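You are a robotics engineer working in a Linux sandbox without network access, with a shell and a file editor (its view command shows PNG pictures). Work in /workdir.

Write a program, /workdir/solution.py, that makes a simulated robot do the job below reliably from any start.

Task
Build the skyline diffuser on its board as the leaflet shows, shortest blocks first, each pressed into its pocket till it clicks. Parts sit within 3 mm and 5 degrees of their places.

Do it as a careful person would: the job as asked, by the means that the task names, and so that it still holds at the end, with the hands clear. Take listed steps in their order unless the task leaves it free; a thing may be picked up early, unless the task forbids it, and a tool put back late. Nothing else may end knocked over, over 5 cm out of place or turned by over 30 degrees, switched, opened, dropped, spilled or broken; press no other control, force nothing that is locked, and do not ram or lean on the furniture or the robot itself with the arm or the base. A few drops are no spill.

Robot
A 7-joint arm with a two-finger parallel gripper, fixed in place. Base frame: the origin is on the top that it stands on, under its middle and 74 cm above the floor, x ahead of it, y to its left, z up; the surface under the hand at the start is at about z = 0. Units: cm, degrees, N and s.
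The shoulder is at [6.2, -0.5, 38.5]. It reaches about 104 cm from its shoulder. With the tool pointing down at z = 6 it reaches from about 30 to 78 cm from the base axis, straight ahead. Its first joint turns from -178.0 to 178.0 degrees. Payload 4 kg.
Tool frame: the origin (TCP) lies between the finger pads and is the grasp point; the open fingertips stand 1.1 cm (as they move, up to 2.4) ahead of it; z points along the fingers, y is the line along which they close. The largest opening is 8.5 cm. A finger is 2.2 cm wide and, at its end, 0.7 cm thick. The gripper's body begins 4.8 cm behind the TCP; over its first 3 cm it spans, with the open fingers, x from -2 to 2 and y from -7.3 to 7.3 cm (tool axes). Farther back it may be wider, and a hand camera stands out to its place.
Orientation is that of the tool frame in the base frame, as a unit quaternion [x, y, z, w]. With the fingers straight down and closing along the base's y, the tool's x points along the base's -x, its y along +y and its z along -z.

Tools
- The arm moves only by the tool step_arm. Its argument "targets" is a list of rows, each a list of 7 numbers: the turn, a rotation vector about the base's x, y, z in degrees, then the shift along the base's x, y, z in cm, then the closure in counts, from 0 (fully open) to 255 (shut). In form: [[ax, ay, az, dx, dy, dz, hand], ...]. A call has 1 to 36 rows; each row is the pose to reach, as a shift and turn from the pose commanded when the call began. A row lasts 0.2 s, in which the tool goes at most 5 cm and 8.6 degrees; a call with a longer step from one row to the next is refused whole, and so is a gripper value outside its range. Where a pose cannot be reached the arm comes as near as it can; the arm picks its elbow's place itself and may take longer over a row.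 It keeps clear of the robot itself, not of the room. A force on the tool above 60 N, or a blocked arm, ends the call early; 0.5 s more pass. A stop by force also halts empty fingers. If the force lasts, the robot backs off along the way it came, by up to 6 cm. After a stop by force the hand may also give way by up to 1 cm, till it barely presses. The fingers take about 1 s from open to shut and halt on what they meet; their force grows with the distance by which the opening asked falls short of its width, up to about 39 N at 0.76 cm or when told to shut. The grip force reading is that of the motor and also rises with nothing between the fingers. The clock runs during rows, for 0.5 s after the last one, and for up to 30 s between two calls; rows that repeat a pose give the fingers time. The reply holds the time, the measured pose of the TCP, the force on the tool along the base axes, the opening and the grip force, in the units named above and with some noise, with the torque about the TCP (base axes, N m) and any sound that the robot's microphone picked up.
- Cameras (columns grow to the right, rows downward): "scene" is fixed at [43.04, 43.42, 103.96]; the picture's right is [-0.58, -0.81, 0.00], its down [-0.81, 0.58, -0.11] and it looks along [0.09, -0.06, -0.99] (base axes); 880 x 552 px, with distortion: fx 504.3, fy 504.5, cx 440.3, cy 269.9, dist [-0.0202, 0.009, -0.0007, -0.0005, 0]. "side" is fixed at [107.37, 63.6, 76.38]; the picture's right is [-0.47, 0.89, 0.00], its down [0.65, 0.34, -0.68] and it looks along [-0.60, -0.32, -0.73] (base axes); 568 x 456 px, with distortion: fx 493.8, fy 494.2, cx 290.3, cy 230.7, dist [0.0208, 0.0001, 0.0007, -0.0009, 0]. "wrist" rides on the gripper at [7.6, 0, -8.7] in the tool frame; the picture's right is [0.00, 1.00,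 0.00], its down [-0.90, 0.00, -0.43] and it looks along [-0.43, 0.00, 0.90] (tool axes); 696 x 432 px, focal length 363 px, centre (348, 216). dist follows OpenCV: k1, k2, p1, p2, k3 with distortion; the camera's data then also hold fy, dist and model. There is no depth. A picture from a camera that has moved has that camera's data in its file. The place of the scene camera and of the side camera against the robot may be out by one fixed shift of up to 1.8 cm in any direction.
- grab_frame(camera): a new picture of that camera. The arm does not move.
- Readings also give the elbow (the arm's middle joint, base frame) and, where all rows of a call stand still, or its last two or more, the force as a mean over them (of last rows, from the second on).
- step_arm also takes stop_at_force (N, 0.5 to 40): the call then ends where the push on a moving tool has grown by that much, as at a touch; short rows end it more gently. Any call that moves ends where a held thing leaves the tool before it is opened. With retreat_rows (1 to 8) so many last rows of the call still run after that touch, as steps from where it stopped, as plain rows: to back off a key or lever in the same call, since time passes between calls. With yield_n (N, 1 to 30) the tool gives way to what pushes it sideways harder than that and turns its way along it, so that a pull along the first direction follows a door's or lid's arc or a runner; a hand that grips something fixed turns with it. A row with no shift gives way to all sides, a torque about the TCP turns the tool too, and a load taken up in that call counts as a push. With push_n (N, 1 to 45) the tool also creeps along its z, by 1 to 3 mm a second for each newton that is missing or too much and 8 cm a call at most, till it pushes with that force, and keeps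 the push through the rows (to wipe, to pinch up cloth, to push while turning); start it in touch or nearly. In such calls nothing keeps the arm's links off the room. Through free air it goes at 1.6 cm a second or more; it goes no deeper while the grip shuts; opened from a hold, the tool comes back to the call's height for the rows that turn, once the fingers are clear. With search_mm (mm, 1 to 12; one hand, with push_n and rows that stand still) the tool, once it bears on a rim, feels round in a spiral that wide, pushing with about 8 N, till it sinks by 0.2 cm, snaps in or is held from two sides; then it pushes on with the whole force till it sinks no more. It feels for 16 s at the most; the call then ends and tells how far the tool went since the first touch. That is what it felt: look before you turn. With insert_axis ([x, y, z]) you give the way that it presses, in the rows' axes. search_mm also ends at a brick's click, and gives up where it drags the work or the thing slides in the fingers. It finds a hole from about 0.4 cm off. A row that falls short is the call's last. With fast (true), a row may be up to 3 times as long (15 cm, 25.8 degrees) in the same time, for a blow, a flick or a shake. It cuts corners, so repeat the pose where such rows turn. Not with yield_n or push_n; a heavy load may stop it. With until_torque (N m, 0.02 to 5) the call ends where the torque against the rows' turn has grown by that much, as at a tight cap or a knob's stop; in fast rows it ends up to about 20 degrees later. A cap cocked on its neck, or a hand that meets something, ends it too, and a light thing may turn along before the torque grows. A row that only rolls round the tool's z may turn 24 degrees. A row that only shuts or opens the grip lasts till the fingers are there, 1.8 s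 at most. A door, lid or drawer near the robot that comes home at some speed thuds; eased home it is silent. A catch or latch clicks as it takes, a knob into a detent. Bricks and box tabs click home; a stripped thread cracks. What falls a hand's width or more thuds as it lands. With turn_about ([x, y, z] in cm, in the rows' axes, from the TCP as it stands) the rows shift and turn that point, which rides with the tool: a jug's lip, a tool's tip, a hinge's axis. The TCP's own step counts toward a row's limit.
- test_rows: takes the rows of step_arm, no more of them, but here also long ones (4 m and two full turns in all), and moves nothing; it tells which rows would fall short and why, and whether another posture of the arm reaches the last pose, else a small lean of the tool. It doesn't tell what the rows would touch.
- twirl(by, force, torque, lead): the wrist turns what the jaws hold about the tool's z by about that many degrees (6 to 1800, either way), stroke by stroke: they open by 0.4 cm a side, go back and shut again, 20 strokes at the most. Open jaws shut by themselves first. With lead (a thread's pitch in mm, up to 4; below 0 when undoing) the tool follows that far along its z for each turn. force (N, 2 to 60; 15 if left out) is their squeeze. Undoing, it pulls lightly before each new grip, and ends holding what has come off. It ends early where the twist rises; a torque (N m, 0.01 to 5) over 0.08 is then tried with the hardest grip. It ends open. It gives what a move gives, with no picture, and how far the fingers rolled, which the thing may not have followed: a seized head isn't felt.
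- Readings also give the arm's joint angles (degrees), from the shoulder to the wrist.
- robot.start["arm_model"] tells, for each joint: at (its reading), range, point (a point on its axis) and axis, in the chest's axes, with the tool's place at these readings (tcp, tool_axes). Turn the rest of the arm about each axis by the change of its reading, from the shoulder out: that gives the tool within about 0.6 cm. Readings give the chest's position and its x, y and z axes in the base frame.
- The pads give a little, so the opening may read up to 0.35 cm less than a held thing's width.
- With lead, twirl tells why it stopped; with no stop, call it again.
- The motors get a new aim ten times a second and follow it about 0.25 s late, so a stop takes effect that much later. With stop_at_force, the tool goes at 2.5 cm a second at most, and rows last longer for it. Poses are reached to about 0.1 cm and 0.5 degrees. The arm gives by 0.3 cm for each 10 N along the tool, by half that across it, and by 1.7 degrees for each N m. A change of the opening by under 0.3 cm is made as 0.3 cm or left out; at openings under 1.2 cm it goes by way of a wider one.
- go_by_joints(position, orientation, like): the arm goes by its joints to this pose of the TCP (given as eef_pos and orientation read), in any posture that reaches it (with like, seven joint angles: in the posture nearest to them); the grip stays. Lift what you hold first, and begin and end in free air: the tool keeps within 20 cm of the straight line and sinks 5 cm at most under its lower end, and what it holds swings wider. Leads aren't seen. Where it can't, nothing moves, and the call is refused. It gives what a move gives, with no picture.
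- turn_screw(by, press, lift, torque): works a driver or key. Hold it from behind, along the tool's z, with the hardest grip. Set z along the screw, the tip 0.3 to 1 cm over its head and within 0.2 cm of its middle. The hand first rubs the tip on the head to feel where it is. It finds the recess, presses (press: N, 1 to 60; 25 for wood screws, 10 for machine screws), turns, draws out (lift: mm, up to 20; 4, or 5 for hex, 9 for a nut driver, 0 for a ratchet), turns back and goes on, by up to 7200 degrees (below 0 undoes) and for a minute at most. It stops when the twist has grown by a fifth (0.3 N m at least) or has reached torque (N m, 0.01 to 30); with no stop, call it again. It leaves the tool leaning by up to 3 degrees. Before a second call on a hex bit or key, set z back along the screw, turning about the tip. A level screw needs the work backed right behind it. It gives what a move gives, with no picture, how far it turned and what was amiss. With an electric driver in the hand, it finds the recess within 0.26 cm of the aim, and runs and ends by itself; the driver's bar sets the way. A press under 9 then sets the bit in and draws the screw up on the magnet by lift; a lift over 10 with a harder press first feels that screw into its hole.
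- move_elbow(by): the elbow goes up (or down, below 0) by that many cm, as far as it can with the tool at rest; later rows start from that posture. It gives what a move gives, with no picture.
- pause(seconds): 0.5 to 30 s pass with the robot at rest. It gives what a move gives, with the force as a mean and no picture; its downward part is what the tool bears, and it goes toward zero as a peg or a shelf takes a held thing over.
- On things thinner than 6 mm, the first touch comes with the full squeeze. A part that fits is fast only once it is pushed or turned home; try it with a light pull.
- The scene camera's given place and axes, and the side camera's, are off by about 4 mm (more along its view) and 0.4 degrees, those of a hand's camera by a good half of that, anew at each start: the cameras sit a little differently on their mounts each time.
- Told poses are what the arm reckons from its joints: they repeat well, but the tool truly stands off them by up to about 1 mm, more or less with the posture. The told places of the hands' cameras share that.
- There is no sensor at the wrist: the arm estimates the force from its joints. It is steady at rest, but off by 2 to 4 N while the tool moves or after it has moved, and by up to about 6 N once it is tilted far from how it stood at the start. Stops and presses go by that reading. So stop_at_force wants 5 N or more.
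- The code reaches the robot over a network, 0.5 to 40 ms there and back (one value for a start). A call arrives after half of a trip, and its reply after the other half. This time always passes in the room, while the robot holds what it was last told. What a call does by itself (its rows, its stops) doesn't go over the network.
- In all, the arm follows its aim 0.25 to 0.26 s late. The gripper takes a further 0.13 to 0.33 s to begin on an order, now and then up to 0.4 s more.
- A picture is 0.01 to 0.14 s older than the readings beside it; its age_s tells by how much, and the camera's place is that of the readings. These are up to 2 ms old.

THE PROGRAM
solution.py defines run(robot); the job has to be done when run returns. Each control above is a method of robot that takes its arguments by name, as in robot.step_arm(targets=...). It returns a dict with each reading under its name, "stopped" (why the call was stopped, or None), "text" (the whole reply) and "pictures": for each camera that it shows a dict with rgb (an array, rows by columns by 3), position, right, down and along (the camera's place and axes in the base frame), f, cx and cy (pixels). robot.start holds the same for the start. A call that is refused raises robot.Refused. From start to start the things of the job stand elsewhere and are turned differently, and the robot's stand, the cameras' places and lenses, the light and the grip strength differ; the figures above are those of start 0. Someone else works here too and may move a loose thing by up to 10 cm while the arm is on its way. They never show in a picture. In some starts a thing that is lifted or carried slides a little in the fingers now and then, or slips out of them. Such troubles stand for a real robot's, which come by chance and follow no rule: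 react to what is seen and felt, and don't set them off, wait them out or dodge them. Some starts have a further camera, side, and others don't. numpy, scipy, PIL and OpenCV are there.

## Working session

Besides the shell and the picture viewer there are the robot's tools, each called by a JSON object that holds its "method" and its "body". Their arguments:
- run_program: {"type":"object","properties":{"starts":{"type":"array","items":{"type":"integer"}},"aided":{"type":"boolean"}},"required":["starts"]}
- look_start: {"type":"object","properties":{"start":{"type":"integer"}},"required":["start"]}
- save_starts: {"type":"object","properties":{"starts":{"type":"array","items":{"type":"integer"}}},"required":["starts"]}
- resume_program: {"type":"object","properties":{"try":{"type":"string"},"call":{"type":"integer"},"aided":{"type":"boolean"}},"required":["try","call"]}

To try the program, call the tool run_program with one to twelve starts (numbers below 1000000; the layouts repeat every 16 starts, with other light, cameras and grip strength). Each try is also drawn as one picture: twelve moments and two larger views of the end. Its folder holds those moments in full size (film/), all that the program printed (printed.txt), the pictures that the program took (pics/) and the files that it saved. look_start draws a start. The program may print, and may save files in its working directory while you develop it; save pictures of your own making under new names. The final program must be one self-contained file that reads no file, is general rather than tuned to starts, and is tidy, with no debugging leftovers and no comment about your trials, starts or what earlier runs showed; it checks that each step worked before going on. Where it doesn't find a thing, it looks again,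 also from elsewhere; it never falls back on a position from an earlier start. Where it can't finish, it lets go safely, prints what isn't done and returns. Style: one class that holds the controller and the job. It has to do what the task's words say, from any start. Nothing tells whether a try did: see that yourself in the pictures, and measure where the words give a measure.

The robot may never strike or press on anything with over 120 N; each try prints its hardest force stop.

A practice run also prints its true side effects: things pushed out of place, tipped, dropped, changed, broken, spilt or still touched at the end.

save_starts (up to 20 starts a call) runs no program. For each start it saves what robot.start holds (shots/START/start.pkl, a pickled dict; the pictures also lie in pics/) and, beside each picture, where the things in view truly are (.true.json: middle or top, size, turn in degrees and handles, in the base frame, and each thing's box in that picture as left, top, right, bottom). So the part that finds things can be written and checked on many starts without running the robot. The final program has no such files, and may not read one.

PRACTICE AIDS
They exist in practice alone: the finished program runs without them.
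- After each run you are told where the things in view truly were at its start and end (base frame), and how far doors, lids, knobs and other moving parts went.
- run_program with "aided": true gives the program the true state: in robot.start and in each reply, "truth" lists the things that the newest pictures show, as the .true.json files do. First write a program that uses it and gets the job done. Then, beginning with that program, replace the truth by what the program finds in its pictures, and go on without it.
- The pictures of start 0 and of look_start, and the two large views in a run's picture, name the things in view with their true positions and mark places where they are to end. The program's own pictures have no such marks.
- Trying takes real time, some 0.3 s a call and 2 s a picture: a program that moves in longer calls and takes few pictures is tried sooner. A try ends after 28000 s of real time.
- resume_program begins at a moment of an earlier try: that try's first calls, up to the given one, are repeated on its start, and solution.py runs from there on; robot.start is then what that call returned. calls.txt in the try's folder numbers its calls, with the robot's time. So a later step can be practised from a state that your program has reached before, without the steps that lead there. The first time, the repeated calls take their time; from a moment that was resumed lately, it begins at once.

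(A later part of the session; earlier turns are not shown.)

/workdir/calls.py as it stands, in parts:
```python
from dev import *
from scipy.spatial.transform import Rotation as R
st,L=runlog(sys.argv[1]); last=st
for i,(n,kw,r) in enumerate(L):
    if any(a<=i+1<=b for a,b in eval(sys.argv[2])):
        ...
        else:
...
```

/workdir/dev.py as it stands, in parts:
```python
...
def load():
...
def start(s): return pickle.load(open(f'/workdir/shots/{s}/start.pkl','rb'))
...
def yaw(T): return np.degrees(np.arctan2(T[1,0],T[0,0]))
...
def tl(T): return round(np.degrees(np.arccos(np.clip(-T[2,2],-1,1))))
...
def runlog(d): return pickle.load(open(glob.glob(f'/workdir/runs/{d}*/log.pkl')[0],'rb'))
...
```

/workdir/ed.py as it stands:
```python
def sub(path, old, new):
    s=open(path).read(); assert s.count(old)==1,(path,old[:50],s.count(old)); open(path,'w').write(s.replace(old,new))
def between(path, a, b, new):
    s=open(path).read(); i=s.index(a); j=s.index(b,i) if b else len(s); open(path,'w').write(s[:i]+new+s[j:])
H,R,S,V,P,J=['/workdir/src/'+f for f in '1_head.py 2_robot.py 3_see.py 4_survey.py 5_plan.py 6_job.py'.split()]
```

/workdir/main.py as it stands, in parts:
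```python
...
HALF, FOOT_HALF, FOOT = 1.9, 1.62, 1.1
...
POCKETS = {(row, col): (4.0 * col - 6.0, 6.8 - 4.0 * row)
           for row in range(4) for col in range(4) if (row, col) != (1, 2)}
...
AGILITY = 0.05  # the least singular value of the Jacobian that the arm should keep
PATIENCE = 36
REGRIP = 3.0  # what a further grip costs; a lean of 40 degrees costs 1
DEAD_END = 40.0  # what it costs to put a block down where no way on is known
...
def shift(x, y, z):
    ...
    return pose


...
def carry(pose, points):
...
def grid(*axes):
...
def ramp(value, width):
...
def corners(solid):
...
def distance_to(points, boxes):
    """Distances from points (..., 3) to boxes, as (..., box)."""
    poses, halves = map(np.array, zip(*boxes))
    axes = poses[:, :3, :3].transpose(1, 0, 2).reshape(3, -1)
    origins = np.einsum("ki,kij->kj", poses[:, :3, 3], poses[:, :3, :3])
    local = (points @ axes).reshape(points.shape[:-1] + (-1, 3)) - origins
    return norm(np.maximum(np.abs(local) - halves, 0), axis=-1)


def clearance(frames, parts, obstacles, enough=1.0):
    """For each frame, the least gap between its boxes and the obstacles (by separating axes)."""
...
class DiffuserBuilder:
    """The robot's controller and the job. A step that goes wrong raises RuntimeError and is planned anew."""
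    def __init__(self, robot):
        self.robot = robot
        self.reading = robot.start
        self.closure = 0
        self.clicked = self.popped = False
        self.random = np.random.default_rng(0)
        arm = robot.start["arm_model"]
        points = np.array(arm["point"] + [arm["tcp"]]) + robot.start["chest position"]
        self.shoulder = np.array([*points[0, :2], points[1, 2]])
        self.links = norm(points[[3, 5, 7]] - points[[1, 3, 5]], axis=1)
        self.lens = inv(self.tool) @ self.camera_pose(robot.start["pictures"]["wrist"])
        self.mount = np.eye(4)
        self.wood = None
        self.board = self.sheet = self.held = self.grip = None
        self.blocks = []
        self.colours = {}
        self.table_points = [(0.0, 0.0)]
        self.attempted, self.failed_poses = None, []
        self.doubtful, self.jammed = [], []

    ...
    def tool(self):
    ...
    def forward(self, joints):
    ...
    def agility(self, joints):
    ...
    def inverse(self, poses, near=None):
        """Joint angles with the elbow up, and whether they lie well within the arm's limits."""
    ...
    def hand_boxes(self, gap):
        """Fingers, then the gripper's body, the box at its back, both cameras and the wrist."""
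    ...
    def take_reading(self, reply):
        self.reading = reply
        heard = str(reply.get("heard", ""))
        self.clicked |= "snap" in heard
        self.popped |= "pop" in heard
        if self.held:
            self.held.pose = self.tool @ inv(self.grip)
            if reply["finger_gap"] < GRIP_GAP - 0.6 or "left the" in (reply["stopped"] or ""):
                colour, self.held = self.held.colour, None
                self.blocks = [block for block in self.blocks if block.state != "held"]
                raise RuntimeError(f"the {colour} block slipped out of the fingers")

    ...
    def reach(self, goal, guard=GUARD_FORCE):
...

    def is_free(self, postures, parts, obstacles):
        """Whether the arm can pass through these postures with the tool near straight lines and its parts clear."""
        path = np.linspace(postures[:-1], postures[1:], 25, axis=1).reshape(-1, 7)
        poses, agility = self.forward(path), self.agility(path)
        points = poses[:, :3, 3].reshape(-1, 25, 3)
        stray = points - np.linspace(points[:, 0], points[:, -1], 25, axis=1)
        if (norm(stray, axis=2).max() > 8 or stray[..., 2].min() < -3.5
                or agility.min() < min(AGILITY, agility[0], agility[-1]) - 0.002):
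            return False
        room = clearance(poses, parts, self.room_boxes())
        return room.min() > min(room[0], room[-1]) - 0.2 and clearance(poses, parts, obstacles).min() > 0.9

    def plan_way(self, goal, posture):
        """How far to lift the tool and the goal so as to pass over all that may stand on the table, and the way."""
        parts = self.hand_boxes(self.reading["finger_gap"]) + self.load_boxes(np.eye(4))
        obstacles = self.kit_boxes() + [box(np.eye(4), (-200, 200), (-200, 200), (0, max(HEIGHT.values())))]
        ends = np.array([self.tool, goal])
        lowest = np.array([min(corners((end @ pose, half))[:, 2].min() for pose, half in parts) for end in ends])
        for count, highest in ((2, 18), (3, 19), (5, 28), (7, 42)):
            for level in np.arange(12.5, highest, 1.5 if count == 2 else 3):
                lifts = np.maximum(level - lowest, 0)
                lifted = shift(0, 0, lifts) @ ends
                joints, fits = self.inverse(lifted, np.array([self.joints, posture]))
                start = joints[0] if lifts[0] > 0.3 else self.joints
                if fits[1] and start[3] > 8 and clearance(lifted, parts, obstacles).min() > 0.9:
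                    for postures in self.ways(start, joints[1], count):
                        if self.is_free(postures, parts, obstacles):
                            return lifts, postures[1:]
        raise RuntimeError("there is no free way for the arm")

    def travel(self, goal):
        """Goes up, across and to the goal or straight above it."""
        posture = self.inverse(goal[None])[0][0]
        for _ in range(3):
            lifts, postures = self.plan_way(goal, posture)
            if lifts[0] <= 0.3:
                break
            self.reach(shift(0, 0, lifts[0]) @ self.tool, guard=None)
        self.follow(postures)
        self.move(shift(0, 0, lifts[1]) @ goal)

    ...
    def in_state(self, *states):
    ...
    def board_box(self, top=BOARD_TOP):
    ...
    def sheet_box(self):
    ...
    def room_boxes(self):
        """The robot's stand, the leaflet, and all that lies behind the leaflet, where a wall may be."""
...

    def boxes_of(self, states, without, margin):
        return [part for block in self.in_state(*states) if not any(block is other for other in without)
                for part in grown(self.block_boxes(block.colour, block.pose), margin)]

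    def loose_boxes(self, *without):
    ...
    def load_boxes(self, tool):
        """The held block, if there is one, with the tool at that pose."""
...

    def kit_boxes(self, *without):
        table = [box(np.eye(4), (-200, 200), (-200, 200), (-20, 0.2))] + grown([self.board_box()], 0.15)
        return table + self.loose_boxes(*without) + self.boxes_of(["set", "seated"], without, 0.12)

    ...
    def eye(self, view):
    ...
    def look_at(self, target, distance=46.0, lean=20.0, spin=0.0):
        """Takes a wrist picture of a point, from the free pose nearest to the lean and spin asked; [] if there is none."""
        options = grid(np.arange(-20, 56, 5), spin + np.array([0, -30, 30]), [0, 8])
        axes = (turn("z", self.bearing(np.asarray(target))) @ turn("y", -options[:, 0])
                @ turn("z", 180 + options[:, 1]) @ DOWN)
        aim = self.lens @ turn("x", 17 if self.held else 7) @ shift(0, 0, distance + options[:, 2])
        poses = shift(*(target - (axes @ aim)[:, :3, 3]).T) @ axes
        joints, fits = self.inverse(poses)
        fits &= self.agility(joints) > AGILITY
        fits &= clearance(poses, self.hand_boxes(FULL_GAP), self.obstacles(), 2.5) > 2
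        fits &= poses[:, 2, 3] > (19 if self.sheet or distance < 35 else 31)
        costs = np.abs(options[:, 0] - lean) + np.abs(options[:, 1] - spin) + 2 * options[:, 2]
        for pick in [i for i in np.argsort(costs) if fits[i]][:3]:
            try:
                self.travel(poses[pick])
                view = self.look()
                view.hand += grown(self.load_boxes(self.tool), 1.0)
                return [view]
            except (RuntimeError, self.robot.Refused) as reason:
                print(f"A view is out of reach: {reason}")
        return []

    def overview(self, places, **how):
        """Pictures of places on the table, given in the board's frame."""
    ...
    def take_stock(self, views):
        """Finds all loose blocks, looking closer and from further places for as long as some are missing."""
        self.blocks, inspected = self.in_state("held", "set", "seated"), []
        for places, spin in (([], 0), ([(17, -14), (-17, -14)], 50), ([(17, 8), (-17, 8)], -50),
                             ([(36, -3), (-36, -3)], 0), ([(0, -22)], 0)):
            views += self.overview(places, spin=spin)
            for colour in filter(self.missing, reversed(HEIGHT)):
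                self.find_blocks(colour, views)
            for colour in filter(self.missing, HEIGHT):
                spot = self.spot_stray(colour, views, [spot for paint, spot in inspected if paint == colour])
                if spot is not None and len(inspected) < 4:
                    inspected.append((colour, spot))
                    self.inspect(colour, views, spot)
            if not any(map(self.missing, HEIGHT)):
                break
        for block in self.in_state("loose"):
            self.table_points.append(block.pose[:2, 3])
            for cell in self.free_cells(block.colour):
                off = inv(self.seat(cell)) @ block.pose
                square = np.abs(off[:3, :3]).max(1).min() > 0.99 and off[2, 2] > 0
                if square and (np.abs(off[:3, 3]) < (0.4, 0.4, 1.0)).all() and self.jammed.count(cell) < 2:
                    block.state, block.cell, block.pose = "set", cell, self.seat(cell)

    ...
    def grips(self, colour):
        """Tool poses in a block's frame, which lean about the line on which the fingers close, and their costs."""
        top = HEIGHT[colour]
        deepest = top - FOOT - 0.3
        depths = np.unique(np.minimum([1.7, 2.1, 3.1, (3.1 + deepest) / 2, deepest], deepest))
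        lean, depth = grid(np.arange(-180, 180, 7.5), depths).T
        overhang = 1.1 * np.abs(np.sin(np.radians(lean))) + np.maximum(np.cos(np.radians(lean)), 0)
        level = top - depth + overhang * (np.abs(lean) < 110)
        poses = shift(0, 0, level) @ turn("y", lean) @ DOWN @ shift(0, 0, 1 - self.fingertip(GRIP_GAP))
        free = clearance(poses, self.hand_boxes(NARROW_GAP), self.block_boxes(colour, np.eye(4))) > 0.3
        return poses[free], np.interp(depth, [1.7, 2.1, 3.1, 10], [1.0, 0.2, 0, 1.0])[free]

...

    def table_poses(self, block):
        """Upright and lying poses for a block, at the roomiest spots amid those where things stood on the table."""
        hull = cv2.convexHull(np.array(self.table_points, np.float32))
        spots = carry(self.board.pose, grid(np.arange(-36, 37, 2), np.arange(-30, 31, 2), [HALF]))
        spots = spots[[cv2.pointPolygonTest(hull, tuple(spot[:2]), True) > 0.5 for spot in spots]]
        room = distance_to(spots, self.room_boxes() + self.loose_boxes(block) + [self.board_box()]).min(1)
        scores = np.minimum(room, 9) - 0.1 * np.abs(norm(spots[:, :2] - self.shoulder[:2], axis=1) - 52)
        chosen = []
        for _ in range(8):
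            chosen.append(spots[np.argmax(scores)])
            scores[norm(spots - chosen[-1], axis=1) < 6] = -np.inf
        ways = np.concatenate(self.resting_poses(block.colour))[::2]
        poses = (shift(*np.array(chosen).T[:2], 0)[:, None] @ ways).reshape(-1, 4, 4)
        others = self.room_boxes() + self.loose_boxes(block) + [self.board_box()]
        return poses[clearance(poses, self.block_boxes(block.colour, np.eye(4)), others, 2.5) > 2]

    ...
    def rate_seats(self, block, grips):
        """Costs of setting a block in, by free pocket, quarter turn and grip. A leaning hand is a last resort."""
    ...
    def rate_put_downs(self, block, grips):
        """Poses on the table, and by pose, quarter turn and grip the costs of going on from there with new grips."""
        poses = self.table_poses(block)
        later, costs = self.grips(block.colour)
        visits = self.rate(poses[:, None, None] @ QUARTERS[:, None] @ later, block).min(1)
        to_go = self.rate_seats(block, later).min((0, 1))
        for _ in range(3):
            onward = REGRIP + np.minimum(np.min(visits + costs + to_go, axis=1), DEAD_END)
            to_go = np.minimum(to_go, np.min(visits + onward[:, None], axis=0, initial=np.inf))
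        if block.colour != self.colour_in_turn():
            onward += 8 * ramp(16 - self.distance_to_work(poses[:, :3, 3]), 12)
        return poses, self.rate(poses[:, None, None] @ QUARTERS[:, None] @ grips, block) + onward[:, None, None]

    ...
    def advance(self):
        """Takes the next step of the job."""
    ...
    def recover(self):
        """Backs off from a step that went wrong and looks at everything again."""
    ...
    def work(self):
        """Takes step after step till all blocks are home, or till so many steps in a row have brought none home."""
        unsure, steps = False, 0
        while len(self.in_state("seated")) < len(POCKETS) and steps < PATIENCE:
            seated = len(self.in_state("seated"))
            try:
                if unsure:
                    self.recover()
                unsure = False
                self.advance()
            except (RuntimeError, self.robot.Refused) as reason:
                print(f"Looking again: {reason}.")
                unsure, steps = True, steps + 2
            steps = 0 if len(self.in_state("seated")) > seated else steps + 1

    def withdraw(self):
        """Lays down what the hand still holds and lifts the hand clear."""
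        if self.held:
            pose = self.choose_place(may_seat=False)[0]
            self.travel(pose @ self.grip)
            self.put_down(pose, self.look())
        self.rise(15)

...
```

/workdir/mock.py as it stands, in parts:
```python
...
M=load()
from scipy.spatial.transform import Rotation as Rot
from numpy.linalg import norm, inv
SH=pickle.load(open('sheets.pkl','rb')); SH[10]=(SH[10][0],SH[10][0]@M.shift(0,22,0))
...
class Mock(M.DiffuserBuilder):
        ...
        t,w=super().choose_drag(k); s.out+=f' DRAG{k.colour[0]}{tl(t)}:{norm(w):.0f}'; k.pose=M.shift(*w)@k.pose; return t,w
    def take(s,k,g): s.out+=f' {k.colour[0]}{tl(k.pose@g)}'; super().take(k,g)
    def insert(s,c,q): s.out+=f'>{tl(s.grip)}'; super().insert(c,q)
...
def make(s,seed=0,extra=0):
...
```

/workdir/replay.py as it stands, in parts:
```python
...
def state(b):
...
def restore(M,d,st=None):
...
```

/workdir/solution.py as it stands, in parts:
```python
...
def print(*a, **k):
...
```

```bash
cd /workdir; python calls.py 012_start210 '[(1,6),(60,68),(126,132)]' q | cut -c1-250; python - <<'E'
from dev import *
st,L=runlog('012_start210'); print(st['eef_pos'],st['orientation'],st['joint angles']); print(L[0][2]['stopped'])
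for s in range(16):
    st=start(s); print(s,st['eef_pos'],np.round(st['joint angles']))
E
```

```text
1 step 4 [0.  0.  7.1 0. ]  -> [6.44, 45.56, 34.91] d [-0.02  0.02  2.01] [0.2 0.  0. ] F [1.6, -0.5, -1.0] [-0.08, 0.19, -0.09] 8.52 stopped in row 3: the arm was blocked (a  [85. 23. -6. 89.  3. 68. 88.]
2 go_b    -> [38.69, 31.92, 34.85] d [ 32.25 -13.64  -0.06] [ -0.1   0.3 -44.8] F [0.6, 2.5, 0.0] [-0.59, 0.08, -0.14] 8.52   [41. 23. -5. 88.  2. 69. 89.]
3 go_b    -> [29.14, 25.52, 35.44] d [-9.55 -6.4   0.59] [  5.1   0.4 -87.2] F [1.8, -0.6, 0.4] [-0.03, 0.24, -0.04] 8.52   [ 48.   5.   0. 112.  -0.  58.   1.]
4 step 2 [-0.03  0.   -0.02  0.  ]  -> [29.11, 25.49, 35.4] d [-0.03 -0.03 -0.04] [-0.2 -0.5 -0. ] F [1.4, 0.2, 0.5] [-0.1, 0.21, -0.13] 8.52   [ 48.   5.   0. 112.   0.  58.   0.]
5 grab_frame
6 go_b    -> [51.18, 49.7, 35.13] d [22.07 24.21 -0.27] [ 11.1 -10.    0. ] F [1.8, -0.1, 0.7] [-0.06, 0.27, 0.0] 8.52   [48. 38.  0. 65. -0. 57.  0.]
60 step 2 [  0.     0.    -0.14 255.  ] {'stop_at_force': 7} -> [38.13, 33.4, 7.02] d [0.   0.01 0.  ] [-0.1 -0.   0. ] F [-0.7, -2.8, 3.6] [0.12, 0.07, -0.08] 3.8   [ 45.  49.  -1. 103.   2.  27.  -0.]
61 step 3 [ 0.  0.  0. 93.]  -> [38.13, 33.39, 7.02] d [ 0.   -0.01  0.  ] [ 0.2 -0.1  0. ] F [0.0, -0.7, 0.3] [0.15, 0.03, -0.05] 5.36   [ 45.  49.  -1. 103.   2.  27.  -0.]
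62 step 3 [-0.    0.    3.27 93.  ]  -> [38.17, 33.51, 10.15] d [0.04 0.12 3.13] [0. 0. 0.] F [1.9, -1.8, -0.2] [0.27, 0.26, -0.16] 5.36   [ 45.  46.  -1. 103.   2.  31.  -0.]
63 step 3 [  0.   0.   0. 255.]  -> [38.18, 33.48, 10.12] d [ 0.01 -0.03 -0.03] [0. 0. 0.] F [1.8, -2.3, -0.8] [0.31, 0.21, -0.19] 0.0   [ 45.  46.  -1. 103.   2.  31.  -0.]
64 step 3 [  0.02   0.01   0.64 255.  ] {'stop_at_force': 9.0} -> [38.2, 33.5, 10.83] d [0.02 0.02 0.71] [0. 0. 0.] F [0.5, 0.0, -0.6] [-0.06, 0.06, -0.07] 0.0   [ 45.  45.  -1. 103.   2.  32.  -0.]
65 step 6 [ -0.    -0.01  -2.07 255.  ] {'stop_at_force': 7} -> [38.2, 33.47, 9.24] d [ 0.   -0.03 -1.59] [-0.   0.1 -0. ] F [0.2, -1.0, 1.2] [0.05, 0.1, -0.01] 0.0 stopped in row 6: the force on the tool   [ 45.  47.  -1. 103.   2.  30.  -0.]
66 step 10 [ -0.31  -0.32  -1.68 255.  ]  -> [38.19, 33.45, 9.22] d [-0.01 -0.02 -0.02] [ 0.3 -0.4  0. ] F [-1.7, -3.2, 32.9] [-0.15, 0.29, -0.02] 0.0   [ 45.  47.  -1. 104.   2.  29.  -0.]
67 step 4 [  0.3    0.3    1.66 255.  ]  -> [38.21, 33.47, 9.24] d [0.02 0.02 0.02] [-0.2  0.3 -0. ] F [0.2, -1.1, 0.7] [0.13, 0.02, -0.02] 0.0   [ 45.  47.  -1. 103.   2.  30.  -0.]
68 step 2 [  0.   0.   2. 255.]  -> [38.16, 33.48, 11.25] d [-0.05  0.01  2.01] [0. 0. 0.] F [2.2, -1.1, -1.1] [0.09, 0.21, -0.01] 0.0   [ 45.  44.  -2. 103.   2.  33.  -0.]
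126 step 3 [ 0.   -0.    3.45 93.  ]  -> [43.28, 39.08, 10.49] d [-0.05  0.01  3.42] [0. 0. 0.] F [2.6, 0.2, -1.6] [0.0, 0.2, -0.01] 5.36   [ 45.  46.  -1. 104.   0.  14.   2.]
127 step 3 [  0.   0.   0. 255.]  -> [43.29, 39.09, 10.5] d [0.01 0.01 0.01] [0. 0. 0.] F [2.7, 0.2, -1.5] [0.01, 0.21, 0.0] 0.0   [ 45.  46.  -1. 104.   0.  14.   2.]
128 step 5 [  0.27   0.24   0.27 255.  ] {'stop_at_force': 9.0} -> [43.58, 39.34, 10.78] d [0.29 0.25 0.28] [-11.    9.9   0. ] F [1.2, -2.3, -1.0] [0.32, 0.18, 0.01] 0.0   [46. 51.  0. 86.  0. 42.  1.]
129 step 6 [ -0.02  -0.01  -2.01 255.  ] {'stop_at_force': 7} -> [43.56, 39.27, 9.25] d [-0.02 -0.07 -1.53] [-0.7  0.3 -0. ] F [-0.9, 1.1, 0.4] [-0.25, -0.11, -0.06] 0.0 stopped in row 6: the force on the tool   [46. 53.  0. 85.  0. 42.  1.]
130 step 10 [ -0.31  -0.33  -1.68 255.  ]  -> [43.55, 39.27, 9.23] d [-0.01  0.   -0.02] [ 0.4 -0.4  0. ] F [-4.0, -2.5, 28.2] [-0.42, 0.05, -0.05] 0.0   [46. 53.  0. 86.  0. 41.  1.]
131 step 4 [  0.3    0.33   1.66 255.  ]  -> [43.57, 39.28, 9.25] d [0.02 0.01 0.02] [-0.4  0.3 -0. ] F [-1.0, 1.6, 0.3] [-0.22, -0.16, -0.04] 0.0   [46. 53.  0. 85.  0. 42.  1.]
132 step 2 [  0.   0.   2. 255.]  -> [43.5, 39.26, 11.19] d [-0.07 -0.02  1.94] [0. 0. 0.] F [1.4, 0.3, -1.2] [-0.09, 0.13, -0.08] 0.0   [46. 51.  0. 85.  0. 44.  1.]
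[6.46, 45.54, 32.9] [0.0, 1.0, 0.0, 0.0] [85.6, 24.0, -5.4, 90.8, 2.4, 65.3, 88.5]
stopped in row 3: the arm was blocked (arm near the robot's body); the commanded pose is now the measured one
0 [53.0, -11.98, 30.84] [  16.   35.   51.   88.  -28.   70. -141.]
1 [19.51, -52.07, 25.41] [ -73.   38.    4.   80.   -3.   61. -102.]
2 [16.94, 45.96, 25.26] [ 73.  31.  -6.  94.   4.  54. 100.]
3 [49.35, -23.49, 30.24] [ -11.   32.   29.   87.  -16.   66. -138.]
4 [48.21, -33.99, 32.79] [ -29.   35.   19.   72.  -11.   74. -133.]
5 [52.53, -14.14, 26.97] [  10.   36.   43.   92.  -26.   63. -140.]
6 [48.23, -25.1, 36.15] [ -15.   28.   25.   80.  -12.   74. -139.]
7 [53.7, -8.06, 25.59] [  18.   38.   46.   93.  -30.   62. -144.]
8 [51.58, 1.27, 29.02] [-36.  43. -66.  93.  41.  71. 142.]
9 [54.04, 6.21, 35.37] [-23.  36. -53.  81.  29.  77. 149.]
10 [52.06, -3.56, 26.52] [  25.   34.   47.   97.  -28.   61. -150.]
11 [-7.69, -46.44, 34.73] [-104.   26.    4.   83.   -2.   70.  -72.]
12 [54.22, 4.27, 27.83] [-29.  45. -61.  89.  41.  71. 141.]
13 [36.58, -43.91, 26.39] [ -48.   38.   13.   80.   -9.   63. -118.]
14 [51.34, -15.53, 35.73] [   9.   30.   46.   84.  -22.   76. -142.]
15 [39.15, 37.73, 31.4] [ 49.  30.   0.  83.  -0.  67. 132.]
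```

```bash
cd /workdir; python calls.py 012_start210 '[(56,60),(120,125)]' | cut -c1-250; grep -n -E "snap|HOME|CLICK" runs/012_start210/full.txt | head -8;  python calls.py 012_start220 '[(188,200)]' | cut -c1-220; python - <<'E'
from dev import *
for r in sorted(glob.glob('runs/0[01]*/log.pkl')):
    try: st,L=pickle.load(open(r,'rb'))
    except Exception: continue
    if isinstance(L,list) and L and not isinstance(L[0][2],str): print(r.split('/')[1],L[0][0],(L[0][2].get('stopped') or '')[:50],end=' | ')
E
```

```text
56 step 2 [ -0.04   0.    -0.04 255.  ]  -> [38.17, 33.52, 8.91] d [-0.09 -0.01 -0.05] [ 0.4  0.2 -0.1] F [0.8, 0.3, 0.5] [-0.07, 0.14, 0.0] 3.8   
57 step 6 [  0.     0.    -2.03 255.  ] {'stop_at_force': 7} -> [38.15, 33.46, 7.8] d [-0.02 -0.06 -1.11] [0. 0. 0.] F [1.8, -1.1, 1.2] [0.04, 0.39, 0.11] 3.8 stopped in row 5: the force on the tool   
58 step 10 [ -0.17  -0.17  -0.9  255.  ]  -> [38.13, 33.39, 7.02] d [-0.02 -0.07 -0.78] [-0.   0.1 -0. ] F [2.2, -0.1, 4.1] [-0.01, 0.16, -0.12] 3.8  snap 
59 step 4 [  0.15   0.1    0.12 255.  ]  -> [38.13, 33.39, 7.02] d [0. 0. 0.] [0. 0. 0.] F [1.0, -0.3, 0.6] [0.1, 0.07, -0.07] 3.8   
60 step 2 [  0.     0.    -0.14 255.  ] {'stop_at_force': 7} -> [38.13, 33.4, 7.02] d [0.   0.01 0.  ] [-0.1 -0.   0. ] F [-0.7, -2.8, 3.6] [0.12, 0.07, -0.08] 3.8   
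120 step 2 [  0.     0.03  -0.01 255.  ]  -> [43.4, 39.07, 9.1] d [0.01 0.01 0.01] [ 0.1 -0.6 -0. ] F [0.2, -1.7, 1.0] [0.15, -0.03, 0.03] 3.8   
121 step 6 [  0.     0.    -2.07 255.  ] {'stop_at_force': 7} -> [43.37, 39.07, 7.93] d [-0.03  0.   -1.17] [0. 0. 0.] F [0.5, -0.2, 0.1] [0.03, 0.05, -0.01] 3.8 stopped in row 5: the force on the tool   
122 step 10 [ -0.17  -0.17  -0.9  255.  ]  -> [43.3, 39.05, 7.18] d [-0.07 -0.02 -0.75] [0.3 0.2 0. ] F [3.6, 1.3, 2.9] [0.18, 0.3, 0.07] 3.8  snap 
123 step 4 [  0.1    0.15   0.15 255.  ]  -> [43.31, 39.06, 7.18] d [0.01 0.01 0.  ] [-0.1  0.1 -0.1] F [4.2, -0.6, -0.3] [0.21, 0.34, -0.07] 3.8   
124 step 2 [  0.     0.    -0.14 255.  ] {'stop_at_force': 7} -> [43.31, 39.06, 7.18] d [0. 0. 0.] [0.1 0.  0.1] F [3.5, -0.9, 1.5] [0.12, 0.32, -0.1] 3.8   
125 step 3 [ 0.  0.  0. 93.]  -> [43.33, 39.07, 7.07] d [ 0.02  0.01 -0.11] [-0.1 -0.  -0.1] F [1.5, -1.4, -0.1] [0.2, 0.16, 0.03] 5.36   
14:    [58]  snap F=[2.2, -0.1, 4.1]  z=7.02
17:  HOME (2, 3)
27:    [97]  snap F=[-1.1, -3.4, 26.4]  z=9.26
28:  HOME (0, 1)
37:    [122]  snap F=[3.6, 1.3, 2.9]  z=7.18
40:  HOME (2, 1)
55:    [186]  snap F=[-2.6, -2.0, 22.1]  z=9.24
56:  HOME (3, 0)
188 step 3 [  0.   0.   0. 255.]  -> [46.73, -15.18, 5.15] d [ 0.   -0.01  0.01] [-0.1 -0.1  0. ] F [-1.3, 0.8, 1.8] [-0.12, -0.19, -0.05] 3.81   
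189 step 3 [  0.   0.   3. 255.]  -> [46.79, -15.19, 8.14] d [ 0.06 -0.01  2.99] [0.1 0.  0. ] F [-1.4, -0.1, -1.3] [0.02, -0.12, -0.12] 3.81   
190 step 5 [  0.     0.     9.57 255.  ]  -> [46.77, -15.13, 17.65] d [-0.02  0.06  9.51] [-0.   0.1 -0. ] F [-1.1, -0.1, 0.0] [-0.03, -0.21, 0.08] 3.81   
191 go_b    -> [54.91, -7.09, 17.7] d [8.14 8.04 0.05] [  0.8  -0.3 -14.8] F [-1.4, -0.3, 1.2] [0.07, -0.39, 0.09] 3.81   
192 step 2 [ -0.03  -0.02  -0.   255.  ]  -> [54.82, -7.15, 17.68] d [-0.09 -0.06 -0.02] [-0.5  0.3  0. ] F [-0.7, 1.0, 1.1] [-0.05, -0.09, 0.0] 3.81   
193 grab_frame
194 step 16 [  0.11  -0.02  -7.26 255.  ] {'stop_at_force': 9.0} -> [54.96, -7.16, 10.47] d [ 0.14 -0.01 -7.21] [0.  0.  0.6] F [-1.4, 1.5, 1.7] [-0.12, -0.17, 0.26] 3.81   
195 grab_frame
196 step 2 [ -0.02  -0.03  -0.01 255.  ]  -> [54.94, -7.16, 10.45] d [-0.02  0.   -0.02] [ 0.5 -0.3 -0.6] F [-0.9, 0.8, 2.3] [-0.08, -0.21, 0.16] 3.81   
197 step 2 [ -0.    -0.03   0.01 255.  ]  -> [54.93, -7.21, 10.44] d [-0.01 -0.05 -0.01] [-0.5  0.3  0. ] F [-1.4, 2.1, 1.4] [-0.29, -0.28, 0.07] 3.81   
198 step 6 [  0.    0.   -2.1 255. ] {'stop_at_force': 7} -> [54.85, -7.2, 9.24] d [-0.08  0.01 -1.2 ] [0. 0. 0.] F [-2.4, 1.5, 3.0] [-0.15, -0.31, 0.22] 3.81 stopped in row 5: the force on the tool   
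199 step 10 [ -0.24   0.04  -0.9  255.  ]  -> [54.83, -7.21, 9.23] d [-0.02 -0.01 -0.01] [-0.  -0.2  0.1] F [-6.1, 2.4, 17.9] [-0.18, -0.22, 0.21] 3.81   
200 step 4 [  0.22  -0.05   0.89 255.  ]  -> [54.85, -7.23, 9.24] d [ 0.02 -0.02  0.01] [ 0.1  0.3 -0.1] F [-3.8, 2.8, 3.6] [-0.22, -0.28, 0.17] 3.81   
008_start13 step_arm  | 009_start0 step_arm  | 009_start13 step_arm  | 010_start23 step_arm  | 010_start31 step_arm  | 011_start101 step_arm  | 011_start106 step_arm  | 011_start115 step_arm  | 012_start209 step_arm  | 012_start210 step_arm stopped in row 3: the arm was blocked (arm near th | 012_start212 step_arm  | 012_start214 step_arm  | 012_start216 step_arm  | 012_start217 step_arm  | 012_start219 step_arm  | 012_start220 step_arm  | 012_start222 step_arm  | 
```

```bash
cd /workdir; cp -r src src_v3; cat > e.py <<'E'
from ed import *
sub(H,"from scipy.spatial.transform import Rotation\n","from scipy.spatial import ConvexHull\nfrom scipy.spatial.transform import Rotation\n")
sub(H,"points.shape[:-1] + (-1, 3)","points.shape[:-1] + (len(poses), 3)")
sub(H,"PATIENCE = 36\n","RIM = 8.0  # a load keeps this far inside the known part of the table where it can\nPATIENCE = 36\n")
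sub(R,"""        self.reading = robot.start
""","""        self.troubles = (RuntimeError, ValueError, robot.Refused)
        self.reading = robot.start
""")
sub(R,"""        room = clearance(poses, parts, self.room_boxes())
""","""        if self.held:
            inland = self.inland(poses[:, :3, 3])
            if inland.min() < min(RIM, inland[0], inland[-1]) - 2:
                return False
        room = clearance(poses, parts, self.room_boxes())
""")
sub(R,"""        parts = self.hand_boxes(self.reading["finger_gap"]) + self.load_boxes(np.eye(4))
        obstacles = self.kit""","""        parts = self.moving_boxes()
        obstacles = self.kit""")
sub(R,"""    def travel(self, goal):
""","""    def lift(self, by):
        \"\"\"Lifts the hand. Near the table's rim, a load goes up on a slant toward the board if there is room.\"\"\"
        inward = (self.board.pose - self.tool)[:2, 3]
        for slant in (0.8, 0.4) if self.held and self.inland(self.tool[:3, 3]) < RIM else ():
            way = np.r_[inward * min(slant * by / norm(inward), 0.5), by]
            path = shift(*np.linspace(0, way, 13)[1:].T) @ self.tool
            joints, fits = self.inverse(path, self.joints)
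            if (fits.all() and self.agility(joints).min() > AGILITY
                    and clearance(path, self.moving_boxes(), self.obstacles()).min() > 0.9):
                return self.reach(path[-1], guard=None)
        self.reach(shift(0, 0, by) @ self.tool, guard=None)

    def travel(self, goal):
""")
sub(R,"            self.reach(shift(0, 0, lifts[0]) @ self.tool, guard=None)\n","            self.lift(lifts[0])\n")
sub(R,"""    def kit_boxes(self, *without):
""","""    def moving_boxes(self):
        return self.hand_boxes(self.reading["finger_gap"]) + self.load_boxes(np.eye(4))

    def kit_boxes(self, *without):
""")
sub(R,"""    def boxes_of(self, states""","""    def inland(self, points):
        \"\"\"How far points lie inside the part of the table on which things have been seen to stand.\"\"\"
        sides = ConvexHull(np.r_[self.table_points, corners(self.sheet_box())[:, :2]]).equations
        return -(points[..., :2] @ sides[:, :2].T + sides[:, 2]).max(-1)

    def boxes_of(self, states""")
between(P,"    def table_poses","        chosen = []",'''    def table_poses(self, block):
        """Upright and lying poses for a block, at spots that are roomy and well away from the table's rim."""
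        spots = carry(self.board.pose, grid(np.arange(-36, 37, 2), np.arange(-30, 31, 2), [HALF]))
        spots = spots[self.inland(spots) > 0.5]
        others = self.room_boxes() + self.loose_boxes(block) + [self.board_box()]
        room = distance_to(spots, others).min(1)
        scores = (np.minimum(room, 9) + 0.4 * np.minimum(self.inland(spots), RIM) - 50 * (room < 2 * HALF)
                  - 0.1 * np.abs(norm(spots[:, :2] - self.shoulder[:2], axis=1) - 52))
''')
sub(P,"        for _ in range(8):\n            chosen","        for _ in range(10):\n            chosen")
sub(P,"""        others = self.room_boxes() + self.loose_boxes(block) + [self.board_box()]
        return poses[""","        return poses[")
sub(P,"""        to_go = self.rate_seats(block, later).min((0, 1))
        for _ in range(3):
            onward = REGRIP + np""","""        to_go = self.rate_seats(block, later).min((0, 1))
        fees = REGRIP * (1 + ramp(RIM - self.inland(poses[:, :3, 3]), RIM))
        for _ in range(3):
            onward = fees + np""")
sub(V,"except (RuntimeError, self.robot.Refused) as reason:","except self.troubles as reason:")
sub(V,"""            views += self.overview(places, spin=spin)
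            for colour in filter(self.missing, reversed""","""            views += self.overview(places, spin=spin + self.random.uniform(-20, 20))
            for colour in filter(self.missing, reversed""")
between(J,"        unsure, steps = False, 0\n","    def withdraw",'''        unsure, steps, most = False, 0, 0
        while len(self.in_state("seated")) < len(POCKETS) and steps < PATIENCE:
            try:
                if unsure:
                    self.recover()
                unsure = False
                self.advance()
            except self.troubles as reason:
                print(f"Looking again: {reason}.")
                unsure, steps = True, steps + 2
            seated = len(self.in_state("seated"))
            steps, most = (0, seated) if seated > most else (steps + 1, most)

''')
sub(J,"            except (RuntimeError, self.robot.Refused) as reason:\n                print(f\"Stopped","            except self.troubles as reason:\n                print(f\"Stopped")
E
python e.py; sed -i 's/    def take(s,k,g):/    def lift(s,by):\n        p=s.tool[:2,3]; super().lift(by)\n        if s.held and norm(s.tool[:2,3]-p)>.5: s.out+="\/"\n    def take(s,k,g):/; s/s.out+=f.>T{"u" if p\[2,2\]>.5 else "l"}{tl(p@s.grip)}./s.out+=f">T{chr(117) if p[2,2]>.5 else chr(108)}{tl(p@s.grip)}@{s.inland(p[:3,3]):.0f}"/' mock.py; (python mock.py 0 '[0]' '[0,1,2,3,4,5,6,7]' > a.txt &  python mock.py 0 '[0]' '[8,9,10,11,12,13,14,15]' > b.txt; wait); cat a.txt b.txt
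```

```text
0 0 15 13s  y0/>0 y0/>0 y0/>0 y38/>Tu38@10 y t t0/>Tl0@10 t30/~2>Tu60@10 t0~2>0 t8/>Tl8@7 t30/~2>Tu60@10 t0~2>0 r0/>0 r0/>0 r r23/>23 b0/>0 b b15/>15 b8>8  
1 0 15 8s  y0/>0 y0/>0 y15//>15 y15~4~4>15 t t8>8 t23~6~2>23 r0/>0 r r8/>8 r15/>Tl15@23 r23~2>Tu68@25 r0~2>0 b b15/>15 b b0/>0  
2 0 15 14s  y0/>0 y0/>0 y15/>15 y30>Tu30@8 y0/>0 t t t8/>8 r0/>0 r0/>0 r8/>8 r23//>Tl23@5 r60~2/>Tu30@27 r b15/>15 b8>8 b8/>8 b0~6>Tu90@22 b0~6>0  
3 0 15 5s  y y0/>0 y23/>23 t0>Tu0@21 y t t t8/>8 r r8/>8 r15>15 r23/>23 b b8>8 b0/>0 b  
4 0 15 5s  y0/>0 y y23~4~2>23 b8/>Tu8@8 y8/>8 t0/>0 t t r0/>0 r0/>0 r15/>15 r15/>15 b b b0/>0 b8/>8  
5 0 15 16s  y8/>8 y8>8 y0/>0 y t t8>Tl8@19 t23~4>Tu68@16 t0~2>0 t23>Tl23@19 t30~4>Tu60@16 t0~2>0 r0/>0 r0/>0 r15/>15 r30/>Tu30@22 r b b b8/>8 b0/>0  
6 0 15 9s  y0/>0 y y0/>0 y38~4~4>Tu38@16 y t t15/>15 t60~6~6>Tu30@27 t r0/>0 r0/>0 r r15/>15 b b8/>8 b b8/>8  (1, {'Looking again: there is no free way for the arm.'})
7 0 15 16s  y8/>8 y y15>15 y68~4~6>Tu68@1 y0~4/>0 t t8>Tl8@5 t60~4/~4>Tu30@16 t b0>Tu0@11 t23~6>Tu68@15 t0~4>0 r0/>0 r8/>8 r r15~4>Tu75@15 r0~6>0 b8/>8 b0/>0 b b30~6>Tu60@17 b0~6>0  
8 0 15 6s  y0/>0 y y15/>15 y15/>15 t8>8 t15>15 b0>Tu0@11 t r r0/>0 r8/>8 r15/>15 b0/>0 b b b23/>23  
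9 0 15 4s  y0/>0 y15/>15 y r0>Tu0@27 y8/>8 t t8>8 t15>15 r0/>0 r r r23/>23 b b b0/>0 b15/>15  
10 0 15 4s  y y0/>0 y15/>15 y0/>0 t t0/>0 t8>8 r0/>0 r r b8/>Tu8@9 r15/>15 b b0/>0 b b8>8  
11 0 15 9s  y0/>0 y8/>8 y8/>8 b8/>Tu8@7 y8>8 t0/>0 t b0>Tu0@7 t r0/>0 r0/>0 r r15/>15 b b8/>8 b0/>0 b8/>8  
12 0 15 5s  y8>8 y0/>0 y0/>0 y0/>0 t t0/>0 t r0/>0 r8/>8 r15/>15 r23/>23 b b0/>0 b8>8 b60~2~4>Tu30@22 b  
13 0 15 3s  y0/>0 y8>8 y0/>0 y23/>23 t8/>8 t t8>8 r0/>0 r0/>0 r15/>15 r15/>15 b b0/>0 b8/>8 b  
14 0 15 6s  y8>8 y0/>0 y y23/>23 t t8>8 t60>Tu30@21 t r0/>0 r r15/>15 r38/>Tu38@9 r8>8 b b0/>0 b b15/>15  
15 0 15 21s  y0/>0 y8>8 y0/>0 b15/>Tu15@19 y15/>15 t0/>0 t0>Tl0@11 t30/~4>Tu60@27 t0~4>0 t0>Tl0@8 t60 t60~6~6>Tu30@25 t r0/>0 r8>8 r8/>8 r15/>15 b b b0/>0 b  (2, {'Looking again: there is no free way for the arm.'})
```

```bash
cd /workdir; cat > e.py <<'E'
from ed import *
sub(R,'''    def is_free(self, postures, parts, obstacles):
        """Whether the arm can pass through these postures with the tool near straight lines and its parts clear."""
''','''    def is_free(self, postures, parts, obstacles, leeway):
        """Whether the arm can pass through these postures with the tool near straight lines and its parts clear,
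        and with a load that goes toward the table's rim by no more than the leeway."""
''')
sub(R,"min(RIM, inland[0], inland[-1]) - 2:","min(RIM, inland[0], inland[-1]) - leeway:")
sub(R,"for count, highest in ((2, 18), (3, 19), (5, 28), (7, 42)):","for count, highest, leeway in ((2, 18, 2), (3, 19, 2), (5, 28, 2), (7, 42, 2), (7, 42, 8), (7, 42, 40)):")
sub(R,"if self.is_free(postures, parts, obstacles):","if self.is_free(postures, parts, obstacles, leeway):")
E
python e.py; (python mock.py 0 '[0,1]' '[6,7,15]' > a.txt; python mock.py 3 '[1]' '[0,1,2,3,4,5]' >> a.txt ) &  python mock.py 3 '[1]' '[6,7,8,9,10,11,12,13,14,15]' > b.txt; wait; cat a.txt b.txt | sed -E 's/ [ytrb](0|8|15|23)?\/*(>[0-9]+)?( |$)/ /g; s/ [ytrb](0|8|15|23)?\/*(>[0-9]+)?( |$)/ /g'
```

```text
6 0 15 11s  y38~4~4>Tu38@16 t60~6~6>Tu30@17 r b  
7 0 15 19s  y68~4~6>Tu68@1 y0~4/>0 t8>Tl8@5 t60~4/~4>Tu30@16 b0>Tu0@11 t23~6>Tu68@15 t0~4>0 r15~4>Tu75@15 r0~6>0 b30~6>Tu60@17 b0~6>0  
15 0 15 24s  b15/>Tu15@19 t0>Tl0@11 t30/~4>Tu60@27 t0~4>0 t0>Tl0@8 t60 t60~6~6>Tu30@25 r8/>8 b0/>0  (1, {'Looking again: there is no free way for the arm.'})
6 1 15 10s  y38~4~4>Tu38@16 b0>Tu0@20 t30~6>Tu60@15 t0~2>0 r15/>15 b8/>8  
7 1 15 22s  y68~4~6>Tu68@1 y0~4/>0 t8>Tl8@5 t60~4/~4>Tu30@16 b0/>Tu0@11 t60~4~6>Tu30@16 r r8/>Tl8@11 r30/~2>Tu60@9 r0~2>0 b8>Tl8@13 b60~6~6>Tu30@17  
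15 1 15 21s  b15/>Tu15@19 t0>Tl0@11 t30/~4>Tu60@27 t0~4>0 t0>Tl0@8 t60 t60~6~6>Tu30@25 r8/>8 b0/>0  (1, {'Looking again: there is no free way for the arm.'})
0 1 15 24s  y38/>Tu38@10 y0>Tl0@5 y60~4/~4>Tl30@-1 y23/~2>Tu68@5 y0~4/>0 t8/~4>Tu82@5 t0~4/>0 t0>Tl0@10 t30/~2>Tu60@10 t0~2>0 r0/>Tl0@11 r60~6/~6>Tu30@8 b15/>15  
1 1 15 29s  y30/~6>Tu60@5 y0~6 y23~2>Tl23@7 y60 y60~6/~4>Tu30@19 y23>Tl23@3 y60~4~4>Tu30@19 t23~6~2>23 r15/>Tl15@23 r23~2>Tu68@25 r0~2>0 b0/>0  (2, {'Looking again: there is no free way for the arm.'})
2 1 15 22s  b8>Tu8@11 t8>8 r23/~2>Tu68@5 r0~2/>0 r68~2/~4>Tl23@2 r60~2/~2>Tu30@25 b8/>8 b30~6>Tl60@16 b23~6~6>Tu68@22 b0~6>0  
3 1 15 19s  y30~4>Tl60@1 y8~4/>Tl8@19 y23~4>Tu68@12 y15~6>15 t0>Tu0@19 t8/>8 r30~2>Tl60@0 r30~2~2>Tu60@19 r0~2>0 DRAGb0:3 b8>Tl8@15 b60~4/~4>Tu30@19  
4 1 15 13s  y23~4~2>23 b8/>Tu8@8 t8>Tl8@9 t30/~2>Tu60@9 t0~2>0 r15//~4>Tu75@9 r0~2>0 b8/>8  
5 1 15 28s  y0/~2>Tl0@10 y60~4/~4>Tu30@16 y30/~4>Tl60@-1 y30~4/~4>Tu60@8 y0~4/>0 t23>Tl23@19 t30~2>Tu60@16 r15/>Tu15@22 t8~2>Tl8@11 t30/~4>Tu60@12 t0~2>0 r30/>Tu30@22 b8/>8 b8/>Tl8@25 b60~2~4>Tu30@19  
6 1 15 19s  y38~4~4>Tu38@16 t8/>Tu8@21 b0>Tu0@20 t30~6>Tu60@15 t0~2>0 r30/~2>Tu60@15 r0~2>0 DRAGb10:6 b23/~4>Tu68@16 b0~2>0  
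7 1 15 16s  y68~6>Tu68@1 y0~4/>0 t8>Tl8@5 t30/~2>Tu60@11 t0~2>0 r8/>Tl8@11 r30/~4>Tu60@9 r0~2>0 b8>Tl8@13 b60~6~6>Tu30@17  
8 1 15 19s  b0/>Tu0@23 y0/>Tl0@13 y23~6>Tu68@14 y8~4>8 r15/>Tu15@14 y15/>Tl15@1 y60/~2>Tl30@16 y60~6~6>Tu30@13 t15>15 r b23/>23  
9 1 15 11s  r0>Tu0@27 DRAGy0:3 y0/>Tl0@13 y23~4>Tu68@11 y0~4>0 t15/>Tl15@14 t30~4>Tu60@19 t0~2>0 r23/>23 b15/>15  
10 1 15 6s  y23~4>Tu68@1 y0~2/>0 r0/>0 b15/>Tu15@8 b  
11 1 15 10s  y30~2~2>Tl30@4 y60/~4>Tu30@7 b8/>Tu8@7 t r DRAGb0:3 b23~6>Tu68@17 b0~4>0  
12 1 15 22s  b0>Tu0@15 DRAGy0:3 y8/>Tl8@28 y23~6>Tu68@1 y15~6/>15 t0>Tl0@23 t30~4>Tu60@23 t0~2>0 r23/>23 b8~4>Tu82@27 b0~2>0 b68~4/~4>Tl23@22 b60~2~6>Tu30@22  
13 1 15 76s  y23/>23 r0/>0 r60~2/~2>Tl30@11 r60 r60~6~6>Tu30@11 b8/>Tu8@24 DRAGr20:6 r8/>Tl8@7 r60/>Tu30@11 b ['views0', 'views1'] (19, {'A view is out of reach: there is no free way for the arm', 'Looking again: there is no free way for the arm.'})
14 1 15 20s  y23/>Tl23@13 y60~2~2>Tl30@15 y60~6~4>Tu30@13 t30~2>Tu60@13 t8~2>8 r8>Tl8@26 r15~2>Tu75@10 r15~2>15 r23/>Tl23@11 r60~2/~2>Tu30@21 b  
15 1 15 23s  t0/>Tu0@27 t8>Tl8@16 t23~2>Tu68@11 t0~2>0 t0>Tl0@28 t30~2>Tu60@19 t0~2>0 r30/~2>Tu60@17 r0~2>0 r0/>Tl0@12 r30~2>Tu60@17 r0~2>0 b15/>15  
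```

```bash
cd /workdir; cat > t25.py <<'E'
from mock import *
import io,contextlib,copy
from replay import state
F=[]
pw=M.DiffuserBuilder.plan_way
def plan_way(s,goal,posture):
    try: return pw(s,goal,posture)
    except RuntimeError:
        F.append((state(s),goal,posture)); raise
Mock.plan_way=plan_way
for s,seed,ex in eval(sys.argv[1]):
    b=make(s,seed,ex); n=len(F)
    with contextlib.redirect_stdout(io.StringIO()): b.work()
    for d,g,p in F[n:n+4]: print(s,'held' if d['held'] else '',np.round(d['reading']['joint angles']),np.round(d['reading']['eef_pos']),'->',p.round(),g[:3,3].round(),tl(g))
pickle.dump([({k:v for k,v in d.items() if k!='troubles'},g,p) for d,g,p in F],open(sys.argv[2],'wb'))
E
python t25.py '[(15,0,0),(1,1,3)]' f1.pkl & python t25.py '[(13,1,3)]' f2.pkl; wait
```

```text
15  [ -44.   44.    0.  121.   -0.   14. -136.] [ 33. -26.   7.] -> [-96.  81.   0. 129.  79. -61.  34.] [ 30. -26.   3.] 60
1  [-147.   47.    0.  131.  118.  -61.   -3.] [  2. -31.  20.] -> [-95.  49.   0. 131.   0.   0.  65.] [  3. -32.   4.] 0
1  [-77.  15.   0. 102.  17.  78.  42.] [  4. -32.  36.] -> [-147.   77.    0.  119.  108.  -54.   17.] [  2. -31.   3.] 60
13  [ 12.  50.   0. 137.  59.  26. -13.] [26. -8.  8.] -> [-85.  75.   0. 113. 141. -53.   6.] [ 23. -13.   3.] 60
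13 held [-82.  41.   0. 128. 145. -69.  -8.] [ 24. -10.  24.] -> [ -41.   52.    0.  124. -103.   29.   -7.] [ 46. -16.   6.] 30
13 held [-82.  31.   0. 126. 147. -78. -14.] [ 24. -10.  30.] -> [-16.   8.   0. 105.   0.  67.   0.] [39. -9. 37.] 0
13 held [-82.  31.   0. 126. 147. -78. -14.] [ 24. -10.  30.] -> [-15.  15.   0.  96.   0.  74.   0.] [ 42. -10.  37.] 5
```

```bash
cd /workdir; cat > t26.py <<'E'
from mock import *
import collections
from replay import restore
F=pickle.load(open('f1.pkl','rb'))+pickle.load(open('f2.pkl','rb'))[:3]
def is_free(self, postures, parts, obstacles, leeway):
    if leeway<40: return False
    path = np.linspace(postures[:-1], postures[1:], 25, axis=1).reshape(-1, 7)
    poses, agility = self.forward(path), self.agility(path)
    points = poses[:, :3, 3].reshape(-1, 25, 3)
    stray = points - np.linspace(points[:, 0], points[:, -1], 25, axis=1)
    room = M.clearance(poses, parts, self.room_boxes())
    why=''.join(c for c,bad in zip('SZARO',[norm(stray, axis=2).max() > 8,stray[..., 2].min() < -3.5,agility.min() < min(M.AGILITY, agility[0], agility[-1]) - 0.002,room.min() <= min(room[0], room[-1]) - 0.2,M.clearance(poses, parts, obstacles).min() <= 0.9]) if bad)
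    C[why]+=1; Z.add(round(points[0,0,2])); return False
if __name__=='__main__':
  M.DiffuserBuilder.is_free=is_free
  for d,g,p in F:
    b=restore(M,d); C=collections.Counter(); Z=set()
    try: b.plan_way(g,p)
    except RuntimeError: print(C.most_common(7),Z)
E
python t26.py
```

```text
[('AR', 144), ('R', 56), ('RO', 43), ('ARO', 22), ('A', 2), ('ZRO', 1), ('ZAR', 1)] {33, 36, 39, 42, 15, 30}
[('AR', 180), ('R', 105), ('RO', 66), ('ARO', 44), ('AO', 3), ('ZAR', 3), ('ZR', 2)] {32, 35, 38, 20, 23, 26, 29}
[('AR', 249), ('ARO', 113), ('R', 75), ('RO', 63), ('ZAR', 10), ('ZARO', 2), ('ZR', 2)] {42, 36, 39}
[('AR', 252), ('ARO', 105), ('RO', 55), ('R', 36), ('ZAR', 5), ('ZRO', 3), ('ZARO', 1)] {33, 36, 39, 42, 15, 18, 21, 24, 27, 30}
[('R', 165), ('AR', 158), ('RO', 110), ('ARO', 43), ('ZAR', 8), ('ZR', 6), ('ZRO', 3)] {33, 36, 39, 42, 24, 27, 30}
[('AR', 329), ('R', 94), ('ARO', 28), ('ZAR', 25), ('RO', 14), ('ZR', 3), ('A', 1)] {33, 36, 39, 42, 30}
```

```bash
cd /workdir; cat > t27.py <<'E'
from mock import *
import collections
from replay import restore
F=pickle.load(open('f1.pkl','rb'))+pickle.load(open('f2.pkl','rb'))[:3]
def is_free(self, postures, parts, obstacles, leeway):
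    if leeway<40: return False
    path = np.linspace(postures[:-1], postures[1:], 25, axis=1).reshape(-1, 7)
    poses = self.forward(path)
    r=[M.clearance(poses, parts, [bx]) for bx in self.room_boxes()]
    room=np.min(r,0); lim=min(room[0], room[-1]) - 0.2
    C[''.join(c for c,x in zip('PCLW',r) if x.min()<=lim)]+=1; return False
M.DiffuserBuilder.is_free=is_free
for d,g,p in F:
    b=restore(M,d); C=collections.Counter()
    try: b.plan_way(g,p)
    except RuntimeError: print(C.most_common(5), 'board',b.board.pose[:2,3].round(),'sheet',b.sheet.pose[:2,3].round(),round(yaw(b.sheet.pose)))
E
python t27.py
```

```text
[('W', 223), ('LW', 36), ('PCW', 4), ('CW', 3), ('', 2)] board [62.  0.] sheet [ 64. -24.] 172
[('W', 261), ('LW', 119), ('L', 8), ('', 6), ('P', 5)] board [ 44. -37.] sheet [ 27. -51.] 136
[('W', 368), ('LW', 141), ('PLW', 2), ('', 2), ('PW', 2)] board [ 44. -37.] sheet [ 27. -51.] 136
[('W', 333), ('LW', 116), ('PCW', 4), ('CW', 3), ('PW', 1)] board [61. -8.] sheet [ 62. -23.] 177
[('LW', 265), ('W', 216), ('PCW', 4), ('PCLW', 2), ('PW', 2)] board [61. -8.] sheet [ 62. -23.] 177
[('W', 348), ('LW', 144), ('', 1), ('PCW', 1)] board [61. -8.] sheet [ 62. -23.] 177
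```

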